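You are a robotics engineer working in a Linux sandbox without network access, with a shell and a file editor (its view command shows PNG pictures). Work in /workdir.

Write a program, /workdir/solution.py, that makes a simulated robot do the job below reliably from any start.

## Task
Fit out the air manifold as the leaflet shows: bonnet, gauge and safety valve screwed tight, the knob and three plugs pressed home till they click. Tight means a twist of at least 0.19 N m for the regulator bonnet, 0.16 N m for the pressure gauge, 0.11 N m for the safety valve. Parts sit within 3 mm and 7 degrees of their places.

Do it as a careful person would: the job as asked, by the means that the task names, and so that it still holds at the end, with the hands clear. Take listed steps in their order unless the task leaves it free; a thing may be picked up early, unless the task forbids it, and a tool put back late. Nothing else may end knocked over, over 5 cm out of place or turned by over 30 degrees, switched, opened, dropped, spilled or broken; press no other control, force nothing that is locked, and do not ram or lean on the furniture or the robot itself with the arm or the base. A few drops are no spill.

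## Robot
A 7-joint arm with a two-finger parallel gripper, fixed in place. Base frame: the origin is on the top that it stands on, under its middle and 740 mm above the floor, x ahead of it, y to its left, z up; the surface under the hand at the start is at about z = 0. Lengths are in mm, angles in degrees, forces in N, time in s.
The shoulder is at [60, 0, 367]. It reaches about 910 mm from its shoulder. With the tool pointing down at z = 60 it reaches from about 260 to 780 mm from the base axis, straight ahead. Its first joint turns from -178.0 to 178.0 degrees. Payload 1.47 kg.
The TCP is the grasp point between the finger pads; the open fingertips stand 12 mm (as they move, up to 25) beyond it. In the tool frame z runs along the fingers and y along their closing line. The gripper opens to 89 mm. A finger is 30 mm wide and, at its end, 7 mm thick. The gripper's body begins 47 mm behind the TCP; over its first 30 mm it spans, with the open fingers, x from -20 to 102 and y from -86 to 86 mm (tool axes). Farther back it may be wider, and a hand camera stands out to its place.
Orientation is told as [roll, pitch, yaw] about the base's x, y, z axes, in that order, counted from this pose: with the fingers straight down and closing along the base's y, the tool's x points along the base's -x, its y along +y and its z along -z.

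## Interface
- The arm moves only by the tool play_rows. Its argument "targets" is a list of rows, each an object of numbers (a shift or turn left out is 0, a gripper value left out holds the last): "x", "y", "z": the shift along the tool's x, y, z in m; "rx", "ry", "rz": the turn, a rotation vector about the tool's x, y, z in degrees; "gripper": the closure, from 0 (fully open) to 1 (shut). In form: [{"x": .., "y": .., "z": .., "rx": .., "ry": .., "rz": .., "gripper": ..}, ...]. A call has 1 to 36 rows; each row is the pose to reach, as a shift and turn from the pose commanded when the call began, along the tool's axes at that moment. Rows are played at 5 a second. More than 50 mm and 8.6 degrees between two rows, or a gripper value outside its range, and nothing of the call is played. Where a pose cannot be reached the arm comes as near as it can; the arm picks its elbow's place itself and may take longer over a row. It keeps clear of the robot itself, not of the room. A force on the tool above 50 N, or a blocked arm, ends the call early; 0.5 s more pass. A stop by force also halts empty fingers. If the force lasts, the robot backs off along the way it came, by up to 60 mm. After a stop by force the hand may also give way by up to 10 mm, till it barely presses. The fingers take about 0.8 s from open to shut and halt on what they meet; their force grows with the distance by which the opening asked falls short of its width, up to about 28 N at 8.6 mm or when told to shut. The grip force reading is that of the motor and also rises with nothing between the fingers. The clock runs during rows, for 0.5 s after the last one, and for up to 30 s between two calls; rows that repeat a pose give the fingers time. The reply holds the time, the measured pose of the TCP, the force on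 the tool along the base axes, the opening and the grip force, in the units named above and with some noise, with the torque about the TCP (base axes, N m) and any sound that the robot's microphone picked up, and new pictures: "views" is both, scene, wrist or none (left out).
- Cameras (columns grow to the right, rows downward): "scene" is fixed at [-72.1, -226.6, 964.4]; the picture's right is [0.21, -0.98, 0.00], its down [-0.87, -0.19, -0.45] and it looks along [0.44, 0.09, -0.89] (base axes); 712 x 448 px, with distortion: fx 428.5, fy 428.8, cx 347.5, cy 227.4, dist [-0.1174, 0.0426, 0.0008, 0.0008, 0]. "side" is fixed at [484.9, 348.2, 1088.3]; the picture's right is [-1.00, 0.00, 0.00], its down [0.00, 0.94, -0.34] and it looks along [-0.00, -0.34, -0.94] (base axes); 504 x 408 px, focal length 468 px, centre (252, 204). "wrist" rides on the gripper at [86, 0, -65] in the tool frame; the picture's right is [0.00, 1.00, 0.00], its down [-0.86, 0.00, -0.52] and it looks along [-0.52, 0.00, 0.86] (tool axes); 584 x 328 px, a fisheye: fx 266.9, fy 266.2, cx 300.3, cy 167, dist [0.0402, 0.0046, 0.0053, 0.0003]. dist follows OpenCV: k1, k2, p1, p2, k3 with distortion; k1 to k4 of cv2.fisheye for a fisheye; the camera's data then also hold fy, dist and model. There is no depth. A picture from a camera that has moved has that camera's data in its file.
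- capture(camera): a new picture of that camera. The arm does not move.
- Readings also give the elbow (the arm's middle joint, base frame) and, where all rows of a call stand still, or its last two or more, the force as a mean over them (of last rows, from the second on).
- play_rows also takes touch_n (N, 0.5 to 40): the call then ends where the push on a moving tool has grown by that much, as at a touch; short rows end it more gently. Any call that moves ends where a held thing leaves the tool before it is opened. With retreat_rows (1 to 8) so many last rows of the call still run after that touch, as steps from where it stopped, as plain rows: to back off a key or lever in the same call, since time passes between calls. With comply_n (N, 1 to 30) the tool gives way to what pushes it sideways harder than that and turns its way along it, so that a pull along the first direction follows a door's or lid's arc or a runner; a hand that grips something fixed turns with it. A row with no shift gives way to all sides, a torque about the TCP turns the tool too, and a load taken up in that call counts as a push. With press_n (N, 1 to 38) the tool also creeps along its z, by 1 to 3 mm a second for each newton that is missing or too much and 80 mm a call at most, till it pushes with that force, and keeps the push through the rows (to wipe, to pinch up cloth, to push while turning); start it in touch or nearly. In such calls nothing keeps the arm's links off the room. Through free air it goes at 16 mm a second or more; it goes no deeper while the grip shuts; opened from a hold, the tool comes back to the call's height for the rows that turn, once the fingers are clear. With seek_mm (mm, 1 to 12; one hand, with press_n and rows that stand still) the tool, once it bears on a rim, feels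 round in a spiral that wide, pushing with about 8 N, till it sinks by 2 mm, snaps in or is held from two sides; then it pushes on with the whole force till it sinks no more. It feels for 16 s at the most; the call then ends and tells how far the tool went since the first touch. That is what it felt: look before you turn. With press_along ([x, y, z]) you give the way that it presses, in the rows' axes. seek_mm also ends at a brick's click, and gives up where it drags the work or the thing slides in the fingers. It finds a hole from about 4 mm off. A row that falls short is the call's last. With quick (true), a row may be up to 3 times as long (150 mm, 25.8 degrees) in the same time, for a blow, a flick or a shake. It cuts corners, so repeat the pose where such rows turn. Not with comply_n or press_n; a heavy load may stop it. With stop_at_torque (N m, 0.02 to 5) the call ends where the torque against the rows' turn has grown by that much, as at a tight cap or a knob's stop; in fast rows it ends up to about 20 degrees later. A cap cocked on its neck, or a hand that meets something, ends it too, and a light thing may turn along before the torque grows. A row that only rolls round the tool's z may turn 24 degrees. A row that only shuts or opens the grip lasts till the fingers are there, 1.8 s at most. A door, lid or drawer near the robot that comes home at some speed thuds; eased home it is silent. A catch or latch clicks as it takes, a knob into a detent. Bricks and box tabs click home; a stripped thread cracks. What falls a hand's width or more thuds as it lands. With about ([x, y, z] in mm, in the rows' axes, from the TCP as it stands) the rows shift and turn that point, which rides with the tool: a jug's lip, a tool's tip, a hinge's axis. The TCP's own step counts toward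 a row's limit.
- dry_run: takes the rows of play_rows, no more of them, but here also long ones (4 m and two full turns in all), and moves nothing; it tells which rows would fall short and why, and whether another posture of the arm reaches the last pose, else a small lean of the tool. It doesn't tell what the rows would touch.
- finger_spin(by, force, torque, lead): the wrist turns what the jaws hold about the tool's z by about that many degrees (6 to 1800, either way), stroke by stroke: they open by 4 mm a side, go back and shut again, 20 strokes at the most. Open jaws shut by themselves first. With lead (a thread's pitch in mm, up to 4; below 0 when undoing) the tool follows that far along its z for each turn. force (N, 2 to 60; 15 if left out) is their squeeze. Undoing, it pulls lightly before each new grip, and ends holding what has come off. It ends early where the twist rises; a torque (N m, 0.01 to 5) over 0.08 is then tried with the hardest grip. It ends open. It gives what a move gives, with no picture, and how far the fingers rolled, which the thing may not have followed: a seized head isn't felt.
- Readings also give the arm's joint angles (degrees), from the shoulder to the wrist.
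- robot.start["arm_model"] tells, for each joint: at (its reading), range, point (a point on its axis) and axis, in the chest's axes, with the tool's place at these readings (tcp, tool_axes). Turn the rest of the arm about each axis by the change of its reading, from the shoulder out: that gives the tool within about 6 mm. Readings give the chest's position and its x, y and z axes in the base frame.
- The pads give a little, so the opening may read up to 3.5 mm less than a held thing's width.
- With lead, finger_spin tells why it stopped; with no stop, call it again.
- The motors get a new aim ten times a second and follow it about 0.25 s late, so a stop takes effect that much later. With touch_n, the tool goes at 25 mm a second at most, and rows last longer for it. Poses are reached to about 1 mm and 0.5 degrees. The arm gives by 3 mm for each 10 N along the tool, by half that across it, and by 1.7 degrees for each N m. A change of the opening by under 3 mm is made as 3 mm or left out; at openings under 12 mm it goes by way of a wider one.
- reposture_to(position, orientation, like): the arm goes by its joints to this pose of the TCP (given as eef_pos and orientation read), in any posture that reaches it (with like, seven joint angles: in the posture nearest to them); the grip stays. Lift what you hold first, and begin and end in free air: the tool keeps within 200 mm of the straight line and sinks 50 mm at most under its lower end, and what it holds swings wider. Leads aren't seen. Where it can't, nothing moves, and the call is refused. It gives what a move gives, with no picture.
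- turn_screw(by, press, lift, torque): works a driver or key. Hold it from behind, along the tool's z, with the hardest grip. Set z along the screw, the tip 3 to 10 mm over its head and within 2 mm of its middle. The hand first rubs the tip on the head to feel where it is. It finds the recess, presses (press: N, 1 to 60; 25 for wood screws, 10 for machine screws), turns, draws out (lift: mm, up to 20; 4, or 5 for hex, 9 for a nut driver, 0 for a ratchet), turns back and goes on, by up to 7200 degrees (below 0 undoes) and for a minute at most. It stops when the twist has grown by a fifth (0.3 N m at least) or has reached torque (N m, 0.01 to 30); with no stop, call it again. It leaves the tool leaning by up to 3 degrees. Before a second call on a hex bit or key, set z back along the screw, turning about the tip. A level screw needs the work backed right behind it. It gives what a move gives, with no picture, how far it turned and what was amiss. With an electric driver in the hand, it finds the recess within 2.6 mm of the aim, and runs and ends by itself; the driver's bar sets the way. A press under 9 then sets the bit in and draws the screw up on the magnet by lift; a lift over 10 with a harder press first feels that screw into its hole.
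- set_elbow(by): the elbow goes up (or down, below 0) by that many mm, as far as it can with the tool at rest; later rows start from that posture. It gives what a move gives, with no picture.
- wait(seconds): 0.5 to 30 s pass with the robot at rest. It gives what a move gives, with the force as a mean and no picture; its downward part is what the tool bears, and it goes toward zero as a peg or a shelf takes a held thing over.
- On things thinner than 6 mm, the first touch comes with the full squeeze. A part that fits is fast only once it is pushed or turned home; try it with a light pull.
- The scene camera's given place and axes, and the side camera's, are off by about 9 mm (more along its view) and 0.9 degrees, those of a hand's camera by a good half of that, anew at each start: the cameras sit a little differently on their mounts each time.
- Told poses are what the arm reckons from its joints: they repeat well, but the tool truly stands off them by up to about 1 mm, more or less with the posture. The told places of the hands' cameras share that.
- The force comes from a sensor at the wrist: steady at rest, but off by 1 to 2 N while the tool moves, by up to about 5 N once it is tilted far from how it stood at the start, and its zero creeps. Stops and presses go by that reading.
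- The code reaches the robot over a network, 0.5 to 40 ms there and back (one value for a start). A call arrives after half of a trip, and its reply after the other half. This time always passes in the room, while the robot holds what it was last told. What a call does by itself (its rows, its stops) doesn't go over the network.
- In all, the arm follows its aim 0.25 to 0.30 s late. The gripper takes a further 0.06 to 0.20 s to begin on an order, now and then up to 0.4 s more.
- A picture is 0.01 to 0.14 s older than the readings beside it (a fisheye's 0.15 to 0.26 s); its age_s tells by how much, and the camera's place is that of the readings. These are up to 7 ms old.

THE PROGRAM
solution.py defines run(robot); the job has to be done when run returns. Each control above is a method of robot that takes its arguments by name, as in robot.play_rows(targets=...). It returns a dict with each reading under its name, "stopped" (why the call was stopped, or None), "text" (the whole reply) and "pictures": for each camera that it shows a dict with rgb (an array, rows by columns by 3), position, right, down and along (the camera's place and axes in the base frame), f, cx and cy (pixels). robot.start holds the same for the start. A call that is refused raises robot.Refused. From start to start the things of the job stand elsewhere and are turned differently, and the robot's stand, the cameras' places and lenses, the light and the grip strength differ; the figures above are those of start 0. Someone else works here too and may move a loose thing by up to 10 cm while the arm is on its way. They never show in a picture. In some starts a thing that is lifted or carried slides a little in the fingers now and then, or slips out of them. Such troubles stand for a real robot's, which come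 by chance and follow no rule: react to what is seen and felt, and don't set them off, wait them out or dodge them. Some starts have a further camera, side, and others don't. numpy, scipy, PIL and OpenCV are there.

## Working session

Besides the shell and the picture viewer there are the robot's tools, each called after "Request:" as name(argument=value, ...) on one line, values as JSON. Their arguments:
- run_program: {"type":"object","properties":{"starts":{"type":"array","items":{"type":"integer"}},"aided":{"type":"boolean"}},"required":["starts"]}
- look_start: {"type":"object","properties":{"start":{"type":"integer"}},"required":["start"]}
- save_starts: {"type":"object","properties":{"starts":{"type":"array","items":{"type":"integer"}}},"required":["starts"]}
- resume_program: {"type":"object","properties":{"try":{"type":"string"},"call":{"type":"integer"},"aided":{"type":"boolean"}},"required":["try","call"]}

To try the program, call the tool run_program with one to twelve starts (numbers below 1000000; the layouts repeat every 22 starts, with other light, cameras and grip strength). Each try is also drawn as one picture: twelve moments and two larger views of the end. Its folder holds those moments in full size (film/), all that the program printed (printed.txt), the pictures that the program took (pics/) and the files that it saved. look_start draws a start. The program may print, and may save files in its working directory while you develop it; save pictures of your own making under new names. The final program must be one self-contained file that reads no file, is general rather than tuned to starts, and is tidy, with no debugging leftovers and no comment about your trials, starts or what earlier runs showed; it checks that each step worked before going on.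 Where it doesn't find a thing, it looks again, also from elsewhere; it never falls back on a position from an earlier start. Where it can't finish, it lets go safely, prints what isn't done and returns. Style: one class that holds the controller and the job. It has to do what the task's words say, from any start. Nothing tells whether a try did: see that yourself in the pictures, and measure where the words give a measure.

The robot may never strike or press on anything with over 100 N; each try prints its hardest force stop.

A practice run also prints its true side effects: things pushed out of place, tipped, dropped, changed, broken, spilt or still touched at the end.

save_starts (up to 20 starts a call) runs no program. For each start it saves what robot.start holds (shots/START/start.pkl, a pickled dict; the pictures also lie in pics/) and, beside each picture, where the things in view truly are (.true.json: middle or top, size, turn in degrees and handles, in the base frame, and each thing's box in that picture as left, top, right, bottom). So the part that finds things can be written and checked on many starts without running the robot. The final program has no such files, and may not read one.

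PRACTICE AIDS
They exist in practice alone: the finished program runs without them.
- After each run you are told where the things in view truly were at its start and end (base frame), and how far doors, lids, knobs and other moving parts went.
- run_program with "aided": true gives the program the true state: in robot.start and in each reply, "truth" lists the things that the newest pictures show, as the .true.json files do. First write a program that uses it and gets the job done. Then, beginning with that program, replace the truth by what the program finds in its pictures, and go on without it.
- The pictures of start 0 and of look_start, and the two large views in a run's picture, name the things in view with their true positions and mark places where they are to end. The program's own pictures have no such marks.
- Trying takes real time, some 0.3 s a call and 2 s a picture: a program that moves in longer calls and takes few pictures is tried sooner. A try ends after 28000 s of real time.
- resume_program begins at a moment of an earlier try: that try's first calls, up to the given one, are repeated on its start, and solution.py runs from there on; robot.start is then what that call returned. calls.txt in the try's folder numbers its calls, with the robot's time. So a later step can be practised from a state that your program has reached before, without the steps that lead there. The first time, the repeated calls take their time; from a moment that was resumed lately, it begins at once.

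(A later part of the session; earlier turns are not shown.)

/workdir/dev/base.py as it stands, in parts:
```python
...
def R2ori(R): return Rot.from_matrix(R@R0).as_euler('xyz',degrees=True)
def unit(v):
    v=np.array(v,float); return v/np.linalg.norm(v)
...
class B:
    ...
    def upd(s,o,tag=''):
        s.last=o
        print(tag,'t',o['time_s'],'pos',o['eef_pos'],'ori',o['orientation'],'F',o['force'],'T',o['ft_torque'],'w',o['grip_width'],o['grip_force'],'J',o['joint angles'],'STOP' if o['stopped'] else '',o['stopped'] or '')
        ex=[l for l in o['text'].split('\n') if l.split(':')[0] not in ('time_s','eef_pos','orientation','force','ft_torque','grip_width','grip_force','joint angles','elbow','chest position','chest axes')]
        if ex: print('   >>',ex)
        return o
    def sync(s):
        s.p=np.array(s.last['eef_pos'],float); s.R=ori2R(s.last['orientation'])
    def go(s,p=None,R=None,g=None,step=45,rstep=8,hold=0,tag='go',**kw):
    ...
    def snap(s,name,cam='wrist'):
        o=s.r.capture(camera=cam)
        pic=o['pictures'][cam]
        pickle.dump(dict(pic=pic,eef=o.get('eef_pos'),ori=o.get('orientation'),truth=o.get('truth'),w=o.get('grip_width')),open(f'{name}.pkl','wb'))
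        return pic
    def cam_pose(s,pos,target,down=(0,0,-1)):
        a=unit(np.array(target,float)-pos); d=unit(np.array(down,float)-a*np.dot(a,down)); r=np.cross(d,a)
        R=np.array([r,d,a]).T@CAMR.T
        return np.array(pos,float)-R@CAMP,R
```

View /tmp/a.png

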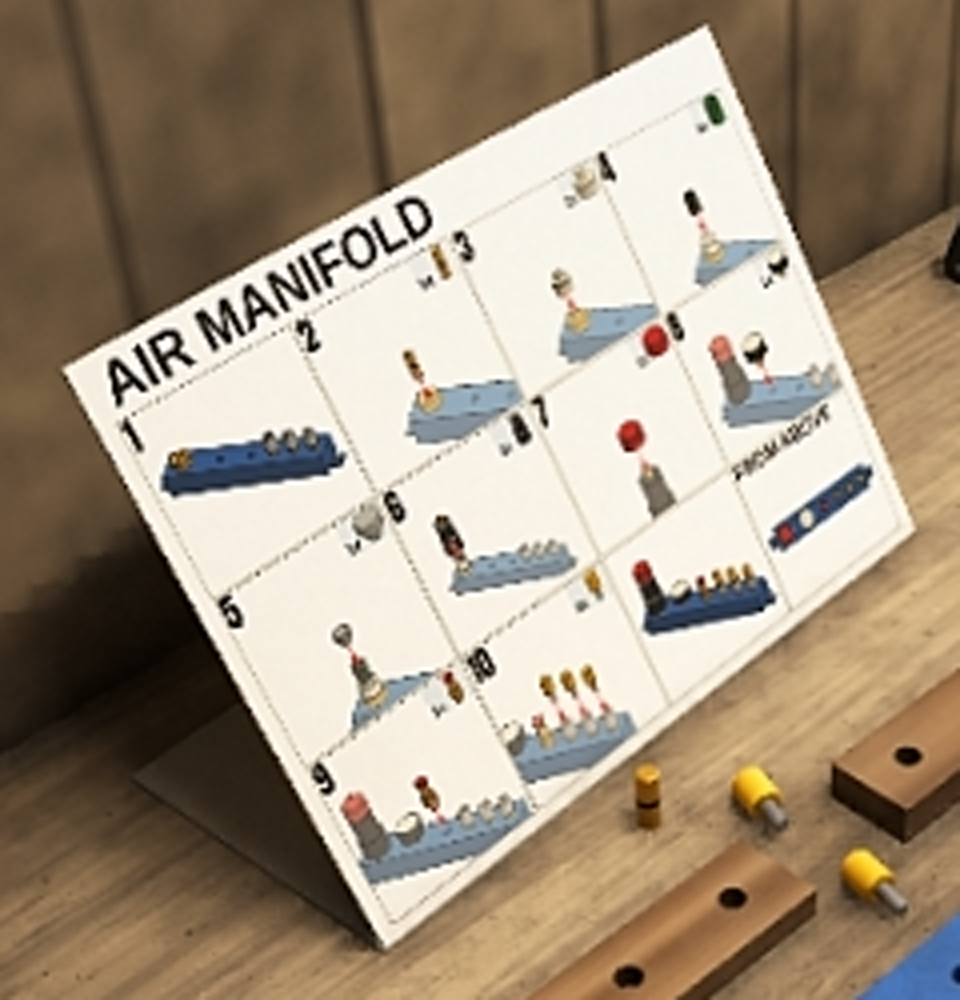

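```bash
cd /workdir; cat > dev/e1.py <<'E'
def run(robot):
    b=B(robot)
    print([m for m in dir(robot) if not m.startswith('_')])
    b.go([400,-150,330],g=0)
    n=unit([0.05,0.81,0.59]); k=0
    for (y,z) in [(-490,190),(-440,120),(-390,50)]:
      for x in ((520,420,320,220) if k%8==0 else (220,320,420,520)):
        t=np.array([x,y-(x-368)*0.07,z])
        p,R=b.cam_pose(t+n*150,t,down=(0,0,1))
        print(p,R2ori(R))
        if k==0:
            b.upd(robot.reposture_to(position=list(p+[0,50,50]),orientation=list(R2ori(R)))); b.sync()
        b.go(p,R,hold=1)
        b.snap(f'leaf{k}'); k+=1
    b.go(b.p+[0,50,150])
    # parts
    k=0
    for t in [(406,-177,18),(567,6,13),(568,90,14),(720,-205,9),(842,-142,21),(431,-48,10),(644,-153,21),(306,-55,11),(550,-130,40),(450,-130,40),(350,-130,40),(227,-300,9),(550,-230,18),(270,-230,24)]:
        t=np.array(t,float)
        p,R=b.cam_pose(t+[-90,0,150],t,down=(0,0,1))
        if k==0:
            b.upd(robot.reposture_to(position=list(p+[0,0,100]),orientation=list(R2ori(R)))); b.sync()
        b.go(p,R,hold=1)
        b.snap(f'part{k}'); k+=1
E
cat dev/base.py dev/e1.py > solution.py
```

```text
(no output)
```

Request:
run_program(starts=[0], aided=true)

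```text
start 0: the program ran to its end; ended at 61 s after 56 calls; force stops 0; side effects: none; picture: runs/003_start0/film.png
truly, at the start (base frame, mm): valve poppet middle [406.0, -177.0, 18.0], turned -11.0 degrees; nylon piston middle [567.0, 6.0, 13.0], turned -9.0 degrees; coil spring middle [568.0, 90.0, 14.0], turned -77.0 degrees; spring seat middle [720.0, -205.0, 9.0], turned -56.0 degrees; regulator bonnet middle [842.0, -142.0, 21.0], turned -124.0 degrees; regulator knob middle [431.0, -48.0, 10.0], turned -147.0 degrees; pressure gauge middle [644.0, -153.0, 21.0], turned -179.0 degrees; safety valve middle [306.0, -55.0, 11.0], turned 162.0 degrees; blanking plug middle [194.0, -32.0, 9.0], turned -152.0 degrees; blanking plug middle [64.0, -251.0, 9.0], turned 57.0 degrees; blanking plug middle [227.0, -300.0, 9.0], turned -51.0 degrees; drilled block middle [550.0, -230.0, 9.0], turned 180.0 degrees; plug block middle [270.0, -230.0, 12.0], turned 180.0 degrees; leaflet middle [368.0, -449.0, 133.0], turned 176.0 degrees
truly, at the end (base frame, mm): nylon piston middle [567.0, 6.0, 13.0], turned -9.0 degrees; coil spring middle [568.0, 90.0, 14.0], turned -77.0 degrees; spring seat middle [720.0, -205.0, 9.0], turned -56.0 degrees; regulator bonnet middle [842.0, -142.0, 21.0], turned -124.0 degrees; regulator knob middle [431.0, -48.0, 10.0], turned -147.0 degrees; pressure gauge middle [644.0, -153.0, 21.0], turned -179.0 degrees; safety valve middle [306.0, -55.0, 11.0], turned 162.0 degrees; blanking plug middle [194.0, -32.0, 9.0], turned -152.0 degrees; blanking plug middle [64.0, -251.0, 9.0], turned 57.0 degrees; blanking plug middle [227.0, -300.0, 9.0], turned -51.0 degrees; plug block middle [270.0, -230.0,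 12.0], turned 180.0 degrees; leaflet middle [355.0, -480.0, 133.0], turned -178.0 degrees; drilled block middle [550.0, -230.0, 9.0], turned 180.0 degrees; box of wood screws middle [-100.0, -510.0, 26.0], turned -174.0 degrees
.2, 0.2] T [0.02, -0.02, -0.01] w 88.8 0.1 J [-174.8, -87.0, 104.9, 39.4, 76.7, 83.0, 147.1]  
   >> ['out of reach, approached as far as the arm can: row 2 (row 2: joint 1 at its end (1 is at the shoulder); short by 31.0 mm and 0.0 degrees)', "joints allow a turn about the tool's z of: [20.0, -320.0]"]
go t 43.6 pos [337.6, -94.1, 85.7] ori [0.1, 0.0, 0.0] F [-0.1, -0.1, 0.1] T [0.0, -0.03, -0.01] w 88.8 0.1 J [-99.7, -71.4, 98.8, 156.4, 90.3, 69.6, 105.3]  
   >> ["joints allow a turn about the tool's z of: [70.0, -280.0]"]
go t 45.6 pos [551.6, -198.8, 97.2] ori [0.1, 0.0, 0.0] F [0.2, 0.0, 0.1] T [-0.01, 0.02, -0.01] w 88.8 0.0 J [-140.5, -77.5, 101.7, 107.9, 81.4, 75.4, 114.0]  
   >> ["joints allow a turn about the tool's z of: [60.0, -310.0]"]
go t 48.3 pos [307.5, -127.6, 89.4] ori [0.1, 0.0, 0.0] F [0.1, -0.2, 0.2] T [0.02, 0.0, -0.01] w 88.8 0.0 J [-104.9, -71.3, 97.6, 159.3, 90.3, 70.0, 97.0]  
   >> ["out of reach, approached as far as the arm can: row 6 (row 6: the arm would meet the robot's body; short by 10.0 mm and 0.0 degrees)", "joints allow a turn about the tool's z of: [70.0, -270.0]"]
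go t 51.1 pos [550.7, -202.7, 118.6] ori [0.1, 0.0, 0.0] F [0.1, -0.1, 0.0] T [0.01, 0.01, -0.01] w 88.8 0.1 J [-140.3, -76.2, 99.4, 108.1, 79.6, 77.1, 113.9]  
   >> ["joints allow a turn about the tool's z of: [60.0, -310.0]"]
go t 52.5 pos [450.9, -202.0, 118.6] ori [0.1, -0.1, 0.0] F [0.0, -0.1, 0.1] T [-0.01, -0.02, -0.01] w 88.8 0.0 J [-130.9, -73.6, 96.7, 128.4, 81.1, 74.9, 102.9]  
   >> ["joints allow a turn about the tool's z of: [70.0, -310.0]"]
go t 53.9 pos [350.7, -202.8, 118.3] ori [0.1, -0.1, 0.0] F [0.1, 0.0, 0.2] T [0.0, 0.01, -0.02] w 88.8 0.0 J [-124.4, -72.0, 93.6, 145.5, 82.6, 73.3, 91.8]  
   >> ["joints allow a turn about the tool's z of: [80.0, -310.0]"]
go t 56.5 pos [228.5, -372.9, 86.5] ori [0.1, 0.0, -0.1] F [-0.4, 0.7, 0.7] T [-0.06, 0.01, -0.05] w 88.8 0.0 J [-165.9, -75.2, 100.5, 134.1, 86.3, 72.4, 62.0]  
   >> ["joints allow a turn about the tool's z of: [110.0, -240.0]"]
go t 59.1 pos [551.6, -302.6, 95.9] ori [0.1, 0.0, 0.0] F [0.1, 0.0, 0.0] T [-0.02, 0.0, -0.02] w 88.8 0.0 J [-157.8, -78.7, 103.1, 96.1, 79.9, 76.1, 108.7]  
   >> ["joints allow a turn about the tool's z of: [60.0, -290.0]"]
go t 61.3 pos [271.2, -302.8, 102.5] ori [0.1, -0.1, 0.0] F [0.0, 0.0, 0.2] T [-0.02, -0.01, -0.01] w 88.8 0.1 J [-148.2, -71.9, 97.3, 142.4, 84.4, 71.5, 71.4]  
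   >> ["joints allow a turn about the tool's z of: [100.0, -250.0]"]
```

```bash
cd /workdir; ls runs/003_start0 runs/003_start0/*/; head -c 6000 runs/003_start0/printed.txt; head -20 runs/003_start0/calls.txt
```

```text
runs/003_start0:
calls.txt
film
film.png
leaf0.pkl
leaf1.pkl
leaf10.pkl
leaf11.pkl
leaf2.pkl
leaf3.pkl
leaf4.pkl
leaf5.pkl
leaf6.pkl
leaf7.pkl
leaf8.pkl
leaf9.pkl
part0.pkl
part1.pkl
part10.pkl
part11.pkl
part12.pkl
part13.pkl
part2.pkl
part3.pkl
part4.pkl
part5.pkl
part6.pkl
part7.pkl
part8.pkl
part9.pkl
pics
printed.txt
solution.py

runs/003_start0/film/:
00_0s.png
01_6s.png
02_12s.png
03_17s.png
04_23s.png
05_31s.png
06_31s.png
07_39s.png
08_46s.png
09_51s.png
10_57s.png
11_61s.png

runs/003_start0/pics/:
000_scene.json
000_scene.png
000_side.json
000_side.png
000_wrist.json
000_wrist.png
005_wrist.json
005_wrist.png
007_wrist.json
007_wrist.png
009_wrist.json
009_wrist.png
012_wrist.json
012_wrist.png
014_wrist.json
014_wrist.png
016_wrist.json
016_wrist.png
018_wrist.json
018_wrist.png
021_wrist.json
021_wrist.png
023_wrist.json
023_wrist.png
025_wrist.json
025_wrist.png
027_wrist.json
027_wrist.png
030_wrist.json
030_wrist.png
035_wrist.json
035_wrist.png
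037_wrist.json
037_wrist.png
039_wrist.json
039_wrist.png
042_wrist.json
042_wrist.png
044_wrist.json
044_wrist.png
046_wrist.json
046_wrist.png
049_wrist.json
049_wrist.png
051_wrist.json
051_wrist.png
054_wrist.json
054_wrist.png
056_wrist.json
056_wrist.png
058_wrist.json
058_wrist.png
061_wrist.json
061_wrist.png
063_wrist.json
063_wrist.png
065_wrist.json
065_wrist.png
['Refused', 'start']
go t 1.2 pos [398.8, -150.3, 329.9] ori [0.2, -0.2, 0.1] F [0.0, -0.3, 0.0] T [0.03, -0.01, -0.01] w 88.8 0.0 J [-101.1, -48.9, 60.7, 132.6, 42.0, 80.1, 119.5]  
   >> ["joints allow a turn about the tool's z of: [70.0, -330.0]"]
[ 521.03819983 -483.8211627   251.61931638] [-2.54444375e-14 -2.28054480e+01 -9.35322946e+01]
 t 6.3 pos [521.0, -433.3, 301.5] ori [0.2, -22.6, -93.7] F [-0.3, 1.6, -0.2] T [-0.25, -0.05, 0.01] w 88.8 0.0 J [-55.2, 25.1, 21.0, 94.2, -34.6, 54.0, -104.6]  
go t 7.5 pos [521.4, -484.2, 251.7] ori [-0.3, -22.9, -93.5] F [-0.2, 1.6, 0.0] T [-0.24, -0.03, 0.0] w 88.8 0.1 J [-55.5, 34.7, 17.9, 87.7, -37.5, 50.4, -106.0]  
   >> ["joints allow a turn about the tool's z of: [330.0, -70.0]"]
[ 421.03819983 -476.8211627   251.61931638] [  0.         -22.80544802 -93.53229458]
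go t 8.9 pos [420.6, -477.8, 251.8] ori [-0.2, -23.0, -93.5] F [-0.3, 1.6, 0.1] T [-0.22, -0.04, 0.0] w 88.8 0.0 J [-64.6, 20.3, 17.0, 109.7, -35.7, 39.4, -110.1]  
   >> ["joints allow a turn about the tool's z of: [350.0, -70.0]"]
[ 321.03819983 -469.8211627   251.61931638] [  0.         -22.80544802 -93.53229458]
go t 10.4 pos [320.7, -470.8, 252.2] ori [-0.2, -23.0, -93.5] F [-0.1, 1.7, -0.1] T [-0.25, -0.02, 0.01] w 88.8 0.0 J [-72.6, 8.5, 14.5, 126.1, -31.4, 30.3, -119.7]  
   >> ["joints allow a turn about the tool's z of: [300.0, -60.0]"]
[ 221.03819983 -462.8211627   251.61931638] [  0.         -22.80544802 -93.53229458]
go t 11.8 pos [220.8, -464.0, 252.7] ori [-0.2, -23.0, -93.5] F [-0.3, 1.7, -0.2] T [-0.27, -0.03, 0.01] w 88.8 0.0 J [-78.7, -0.8, 9.1, 138.6, -24.2, 22.9, -135.2]  
   >> ["joints allow a turn about the tool's z of: [310.0, -40.0]"]
[ 221.03819983 -412.8211627   181.61931638] [  0.         -22.80544802 -93.53229458]
go t 13.2 pos [220.8, -413.5, 182.1] ori [-0.2, -23.0, -93.5] F [-0.2, 1.6, 0.2] T [-0.22, -0.04, 0.02] w 88.8 0.1 J [-78.0, 2.6, 7.1, 147.6, -47.6, 12.5, -112.2]  
   >> ["joints allow a turn about the tool's z of: [290.0, -60.0]"]
[ 321.03819983 -419.8211627   181.61931638] [  0.         -22.80544802 -93.53229458]
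go t 14.6 pos [321.3, -420.8, 182.6] ori [-0.3, -23.0, -93.5] F [-0.3, 1.6, 0.1] T [-0.23, -0.04, 0.01] w 88.8 0.1 J [-72.7, 11.4, 15.6, 134.9, -48.5, 22.2, -100.8]  
   >> ["joints allow a turn about the tool's z of: [360.0, -80.0]"]
[ 421.03819983 -426.8211627   181.61931638] [  0.         -22.80544802 -93.53229458]
go t 16.0 pos [420.9, -428.1, 182.1] ori [-0.2, -23.0, -93.5] F [-0.2, 1.6, 0.2] T [-0.23, -0.04, 0.02] w 88.8 0.0 J [-63.5, 22.3, 17.7, 118.9, -47.3, 32.1, -95.3]  
   >> ["joints allow a turn about the tool's z of: [340.0, -90.0]"]
[ 521.03819983 -433.8211627   181.61931638] [-2.54444375e-14 -2.28054480e+01 -9.35322946e+01]
go t 17.4 pos [521.0, -434.5, 181.2] ori [-0.3, -22.9, -93.5] F [-0.2, 1.6, 0.1] T [-0.24, -0.04, 0.01] w 88.8 0.0 J [-54.3, 35.3, 18.3, 98.5, -45.3, 42.6, -94.0]  
   >> ["joints allow a turn about the tool's z of: [330.0, -90.0]"]
[ 521.03819983 -383.8211627   111.61931638] [-2.54444375e-14 -2.28054480e+01 -9.35322946e+01]
go t 18.6 pos [519.8, -385.1, 111.7] ori [-0.3, -23.0, -93.5] F [-0.4, 1.6, 0.0] T [-0.23, -0.06, 0.02] w 88.8 0.2 J [-50.1, 38.5, 16.0, 105.0, -54.0, 36.4, -80.8]  
   >> ["joints allow a turn about the tool's z of: [330.0, -100.0]"]
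[ 421.03819983 -376.8211627   111.61931638] [  0.         -22.80544802 -93.53229458]
go t 20.0 pos [419.7, -378.3, 112.3] ori [-0.2, -23.0, -93.5] F [-0.1, 1.7, 0.0] T [-0.24, -0.02, 0.0] w 88.8 0.1 J [-55.6, 26.8, 11.5, 124.2, -60.4, 25.6, -77.8]  
   >> ["joints allow a turn about the tool's z of: [340.0, -100.0]"]
[ 321.03819983 -369.8211627   111.61931638] [  0.         -22.80544802 -93.53229458]
go t 21.4 pos [320.6, -371.2, 112.8] ori [-0.2, -23.0, -93.5] F [-0.2, 1.6, 0.1] T [-0.23, -0.03, -0.01] w 88.8 0.0 J [-60.1, 17.7, 4.0, 138.6, -71.6, 15.8, -74.5]  
   >> ["joints allow a turn about the tool's z of: [360.0, -100.0]"]
[ 221.03819983 -362.8211627   111.61931638] [  0.         -22.80544802 -93.53229458]
go t 22.9 pos [219.5, -364.3, 112.2] ori [-0.2, -23.0, -93.5] F [-0.1, 1.6, 0.0] T [-0.22, -0.02, 0.0] w 88.8 0.0 J [-65.9, 11.8, -6.1, 147.2, -92.5, 7.3, -66.9]  
   >> ["joints allow a turn about the tool's z of: [240.0, -110.0]"]
go t 25.1 pos [220.4, -314.9, 262.4] ori [-0.3, -23.0, -93.5] F [-0.4, 1.7, 0.1] T [-0.23, -0.07, 0.0] w 88.8 0.0 J [-54.3, -29.5, -4.6, 161.9, -30.0, 32.0, -121.7]  
   >> ["joints allow a turn about the tool's z of: [360.0, -80.0]"]
 t 31.1 pos [401.3, -177.0, 202.8] ori [-0.2, 0.3, 0.0] F [0.0, 0.0, 0.1] T [-0.01, -0.01, -0.01] w 88.8 0.0 J [-115.4, -52.7, 83.1, 139.5, 59.0, 66.5, 109.4]  
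go t 32.5 pos [401.5, -176.9, 102.4] ori [0.1, 0.0, 0.0] F [0.2, 0.0, 0.0] T [-0.02, 0.0, 0.0] w 88.8 0.0 J [-126.6, -54.7, 103.7, 140.0, 74.3, 55.6, 102.7]  
   >> ["joints allow a turn about the tool's z of: [70.0, -310.0]"]
go t 34.5 pos [563.3, 6.7, 98.4] ori [0.1, 0.0, 0.0] F [0.0, -0.1, 0.2] T [0.0, -0.01, 0.0] w 88.8 0.0 J [-117.6, -61.8, 110.9, 115.2, 70.4, 61.0, 137.6]  
   >> ["joints allow a turn about the tool's z of: [40.0, -350.0]"]
go t 35.7 pos [563.9, 90.9, 99.7] ori [0.1, 0.0, 0.0] F [0.1, -0.2, 0.1] T [0.02, 0.0, -0.01] w 88.8 0.1 J [-109.4, -62.3, 111.2, 113.2, 70.0, 61.5, 147.8]  
   >> ["joints allow a turn about the tool's z of: [30.0, -360.0]"]
go t 39.0 pos [716.3, -204.8, 93.8] ori [0.1, 0.0, -0.1] F [0.0, -0.1, 0.4] T [0.01, 0.0, -0.01] w 88.8 0.0 J [-168.4, -79.4, 115.1, 57.8, 67.2, 75.3, 139.2]  
   >> ["joints allow a turn about the tool's z of: [30.0, -320.0]"]
go t 40.8 pos [748.6, -187.3, 97.8] ori [0.1, -0.1, 0.0] F [0.0, -0.2, 0.2] T [0.02, -0.02, -0.01] w 88.8 0.1 J [-174.8, -87.0, 104.9, 39.4, 76.7, 83.0, 147.1]  
   >> ['out of reach, approached as far as the arm can: row 2 (row 2: joint 1 at its end (1 is at the shoulder); short by 31.0 mm and 0.0 degrees)', "joints allow a turn about the tool's z of: [20.0, -320.0]"]
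go t 43.6 pos [337.6, -94.1, 85.7] ori [0.1, 0.0, 0.0] F [-1 1.2 s play_rows
2 6.3 s reposture_to
3 7.5 s play_rows
4 7.6 s capture
5 8.9 s play_rows
6 9.0 s capture
7 10.4 s play_rows
8 10.4 s capture
9 11.8 s play_rows
10 11.8 s capture
11 13.2 s play_rows
12 13.2 s capture
13 14.6 s play_rows
14 14.6 s capture
15 16.0 s play_rows
16 16.0 s capture
17 17.4 s play_rows
18 17.4 s capture
19 18.6 s play_rows
20 18.6 s capture
```

View /workdir/runs/003_start0/film.png

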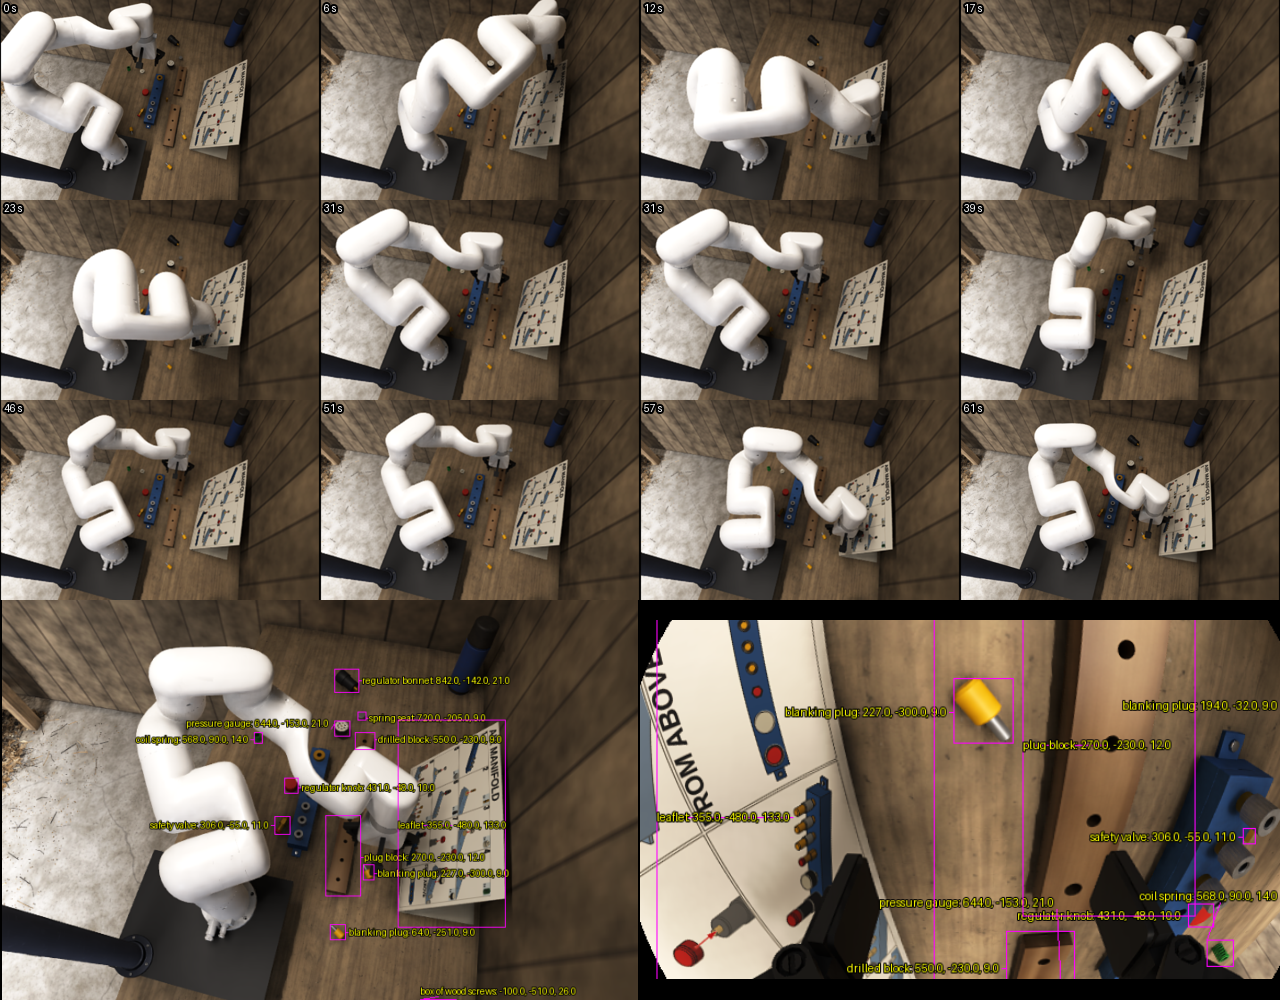

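```bash
cd /workdir; cat > /tmp/m2.py <<'E'
import pickle,cv2,numpy as np
def L(n): return cv2.cvtColor(pickle.load(open(f'runs/003_start0/{n}.pkl','rb'))['pic']['rgb'],cv2.COLOR_RGB2BGR)
order=[0,1,2,3,7,6,5,4,8,9,10,11]
ims=[cv2.resize(L(f'leaf{k}')[::-1,::-1][60:,130:450],None,fx=1.5,fy=1.5,interpolation=cv2.INTER_CUBIC) for k in order]
cv2.imwrite('/tmp/a.png',np.vstack([np.hstack(ims[i:i+4]) for i in (0,4,8)]))
ims=[L(f'part{k}') for k in range(12)]
cv2.imwrite('/tmp/b.png',np.vstack([np.hstack(ims[i:i+3]) for i in (0,3,6,9)]))
E
python3 /tmp/m2.py
```

```text
(no output)
```

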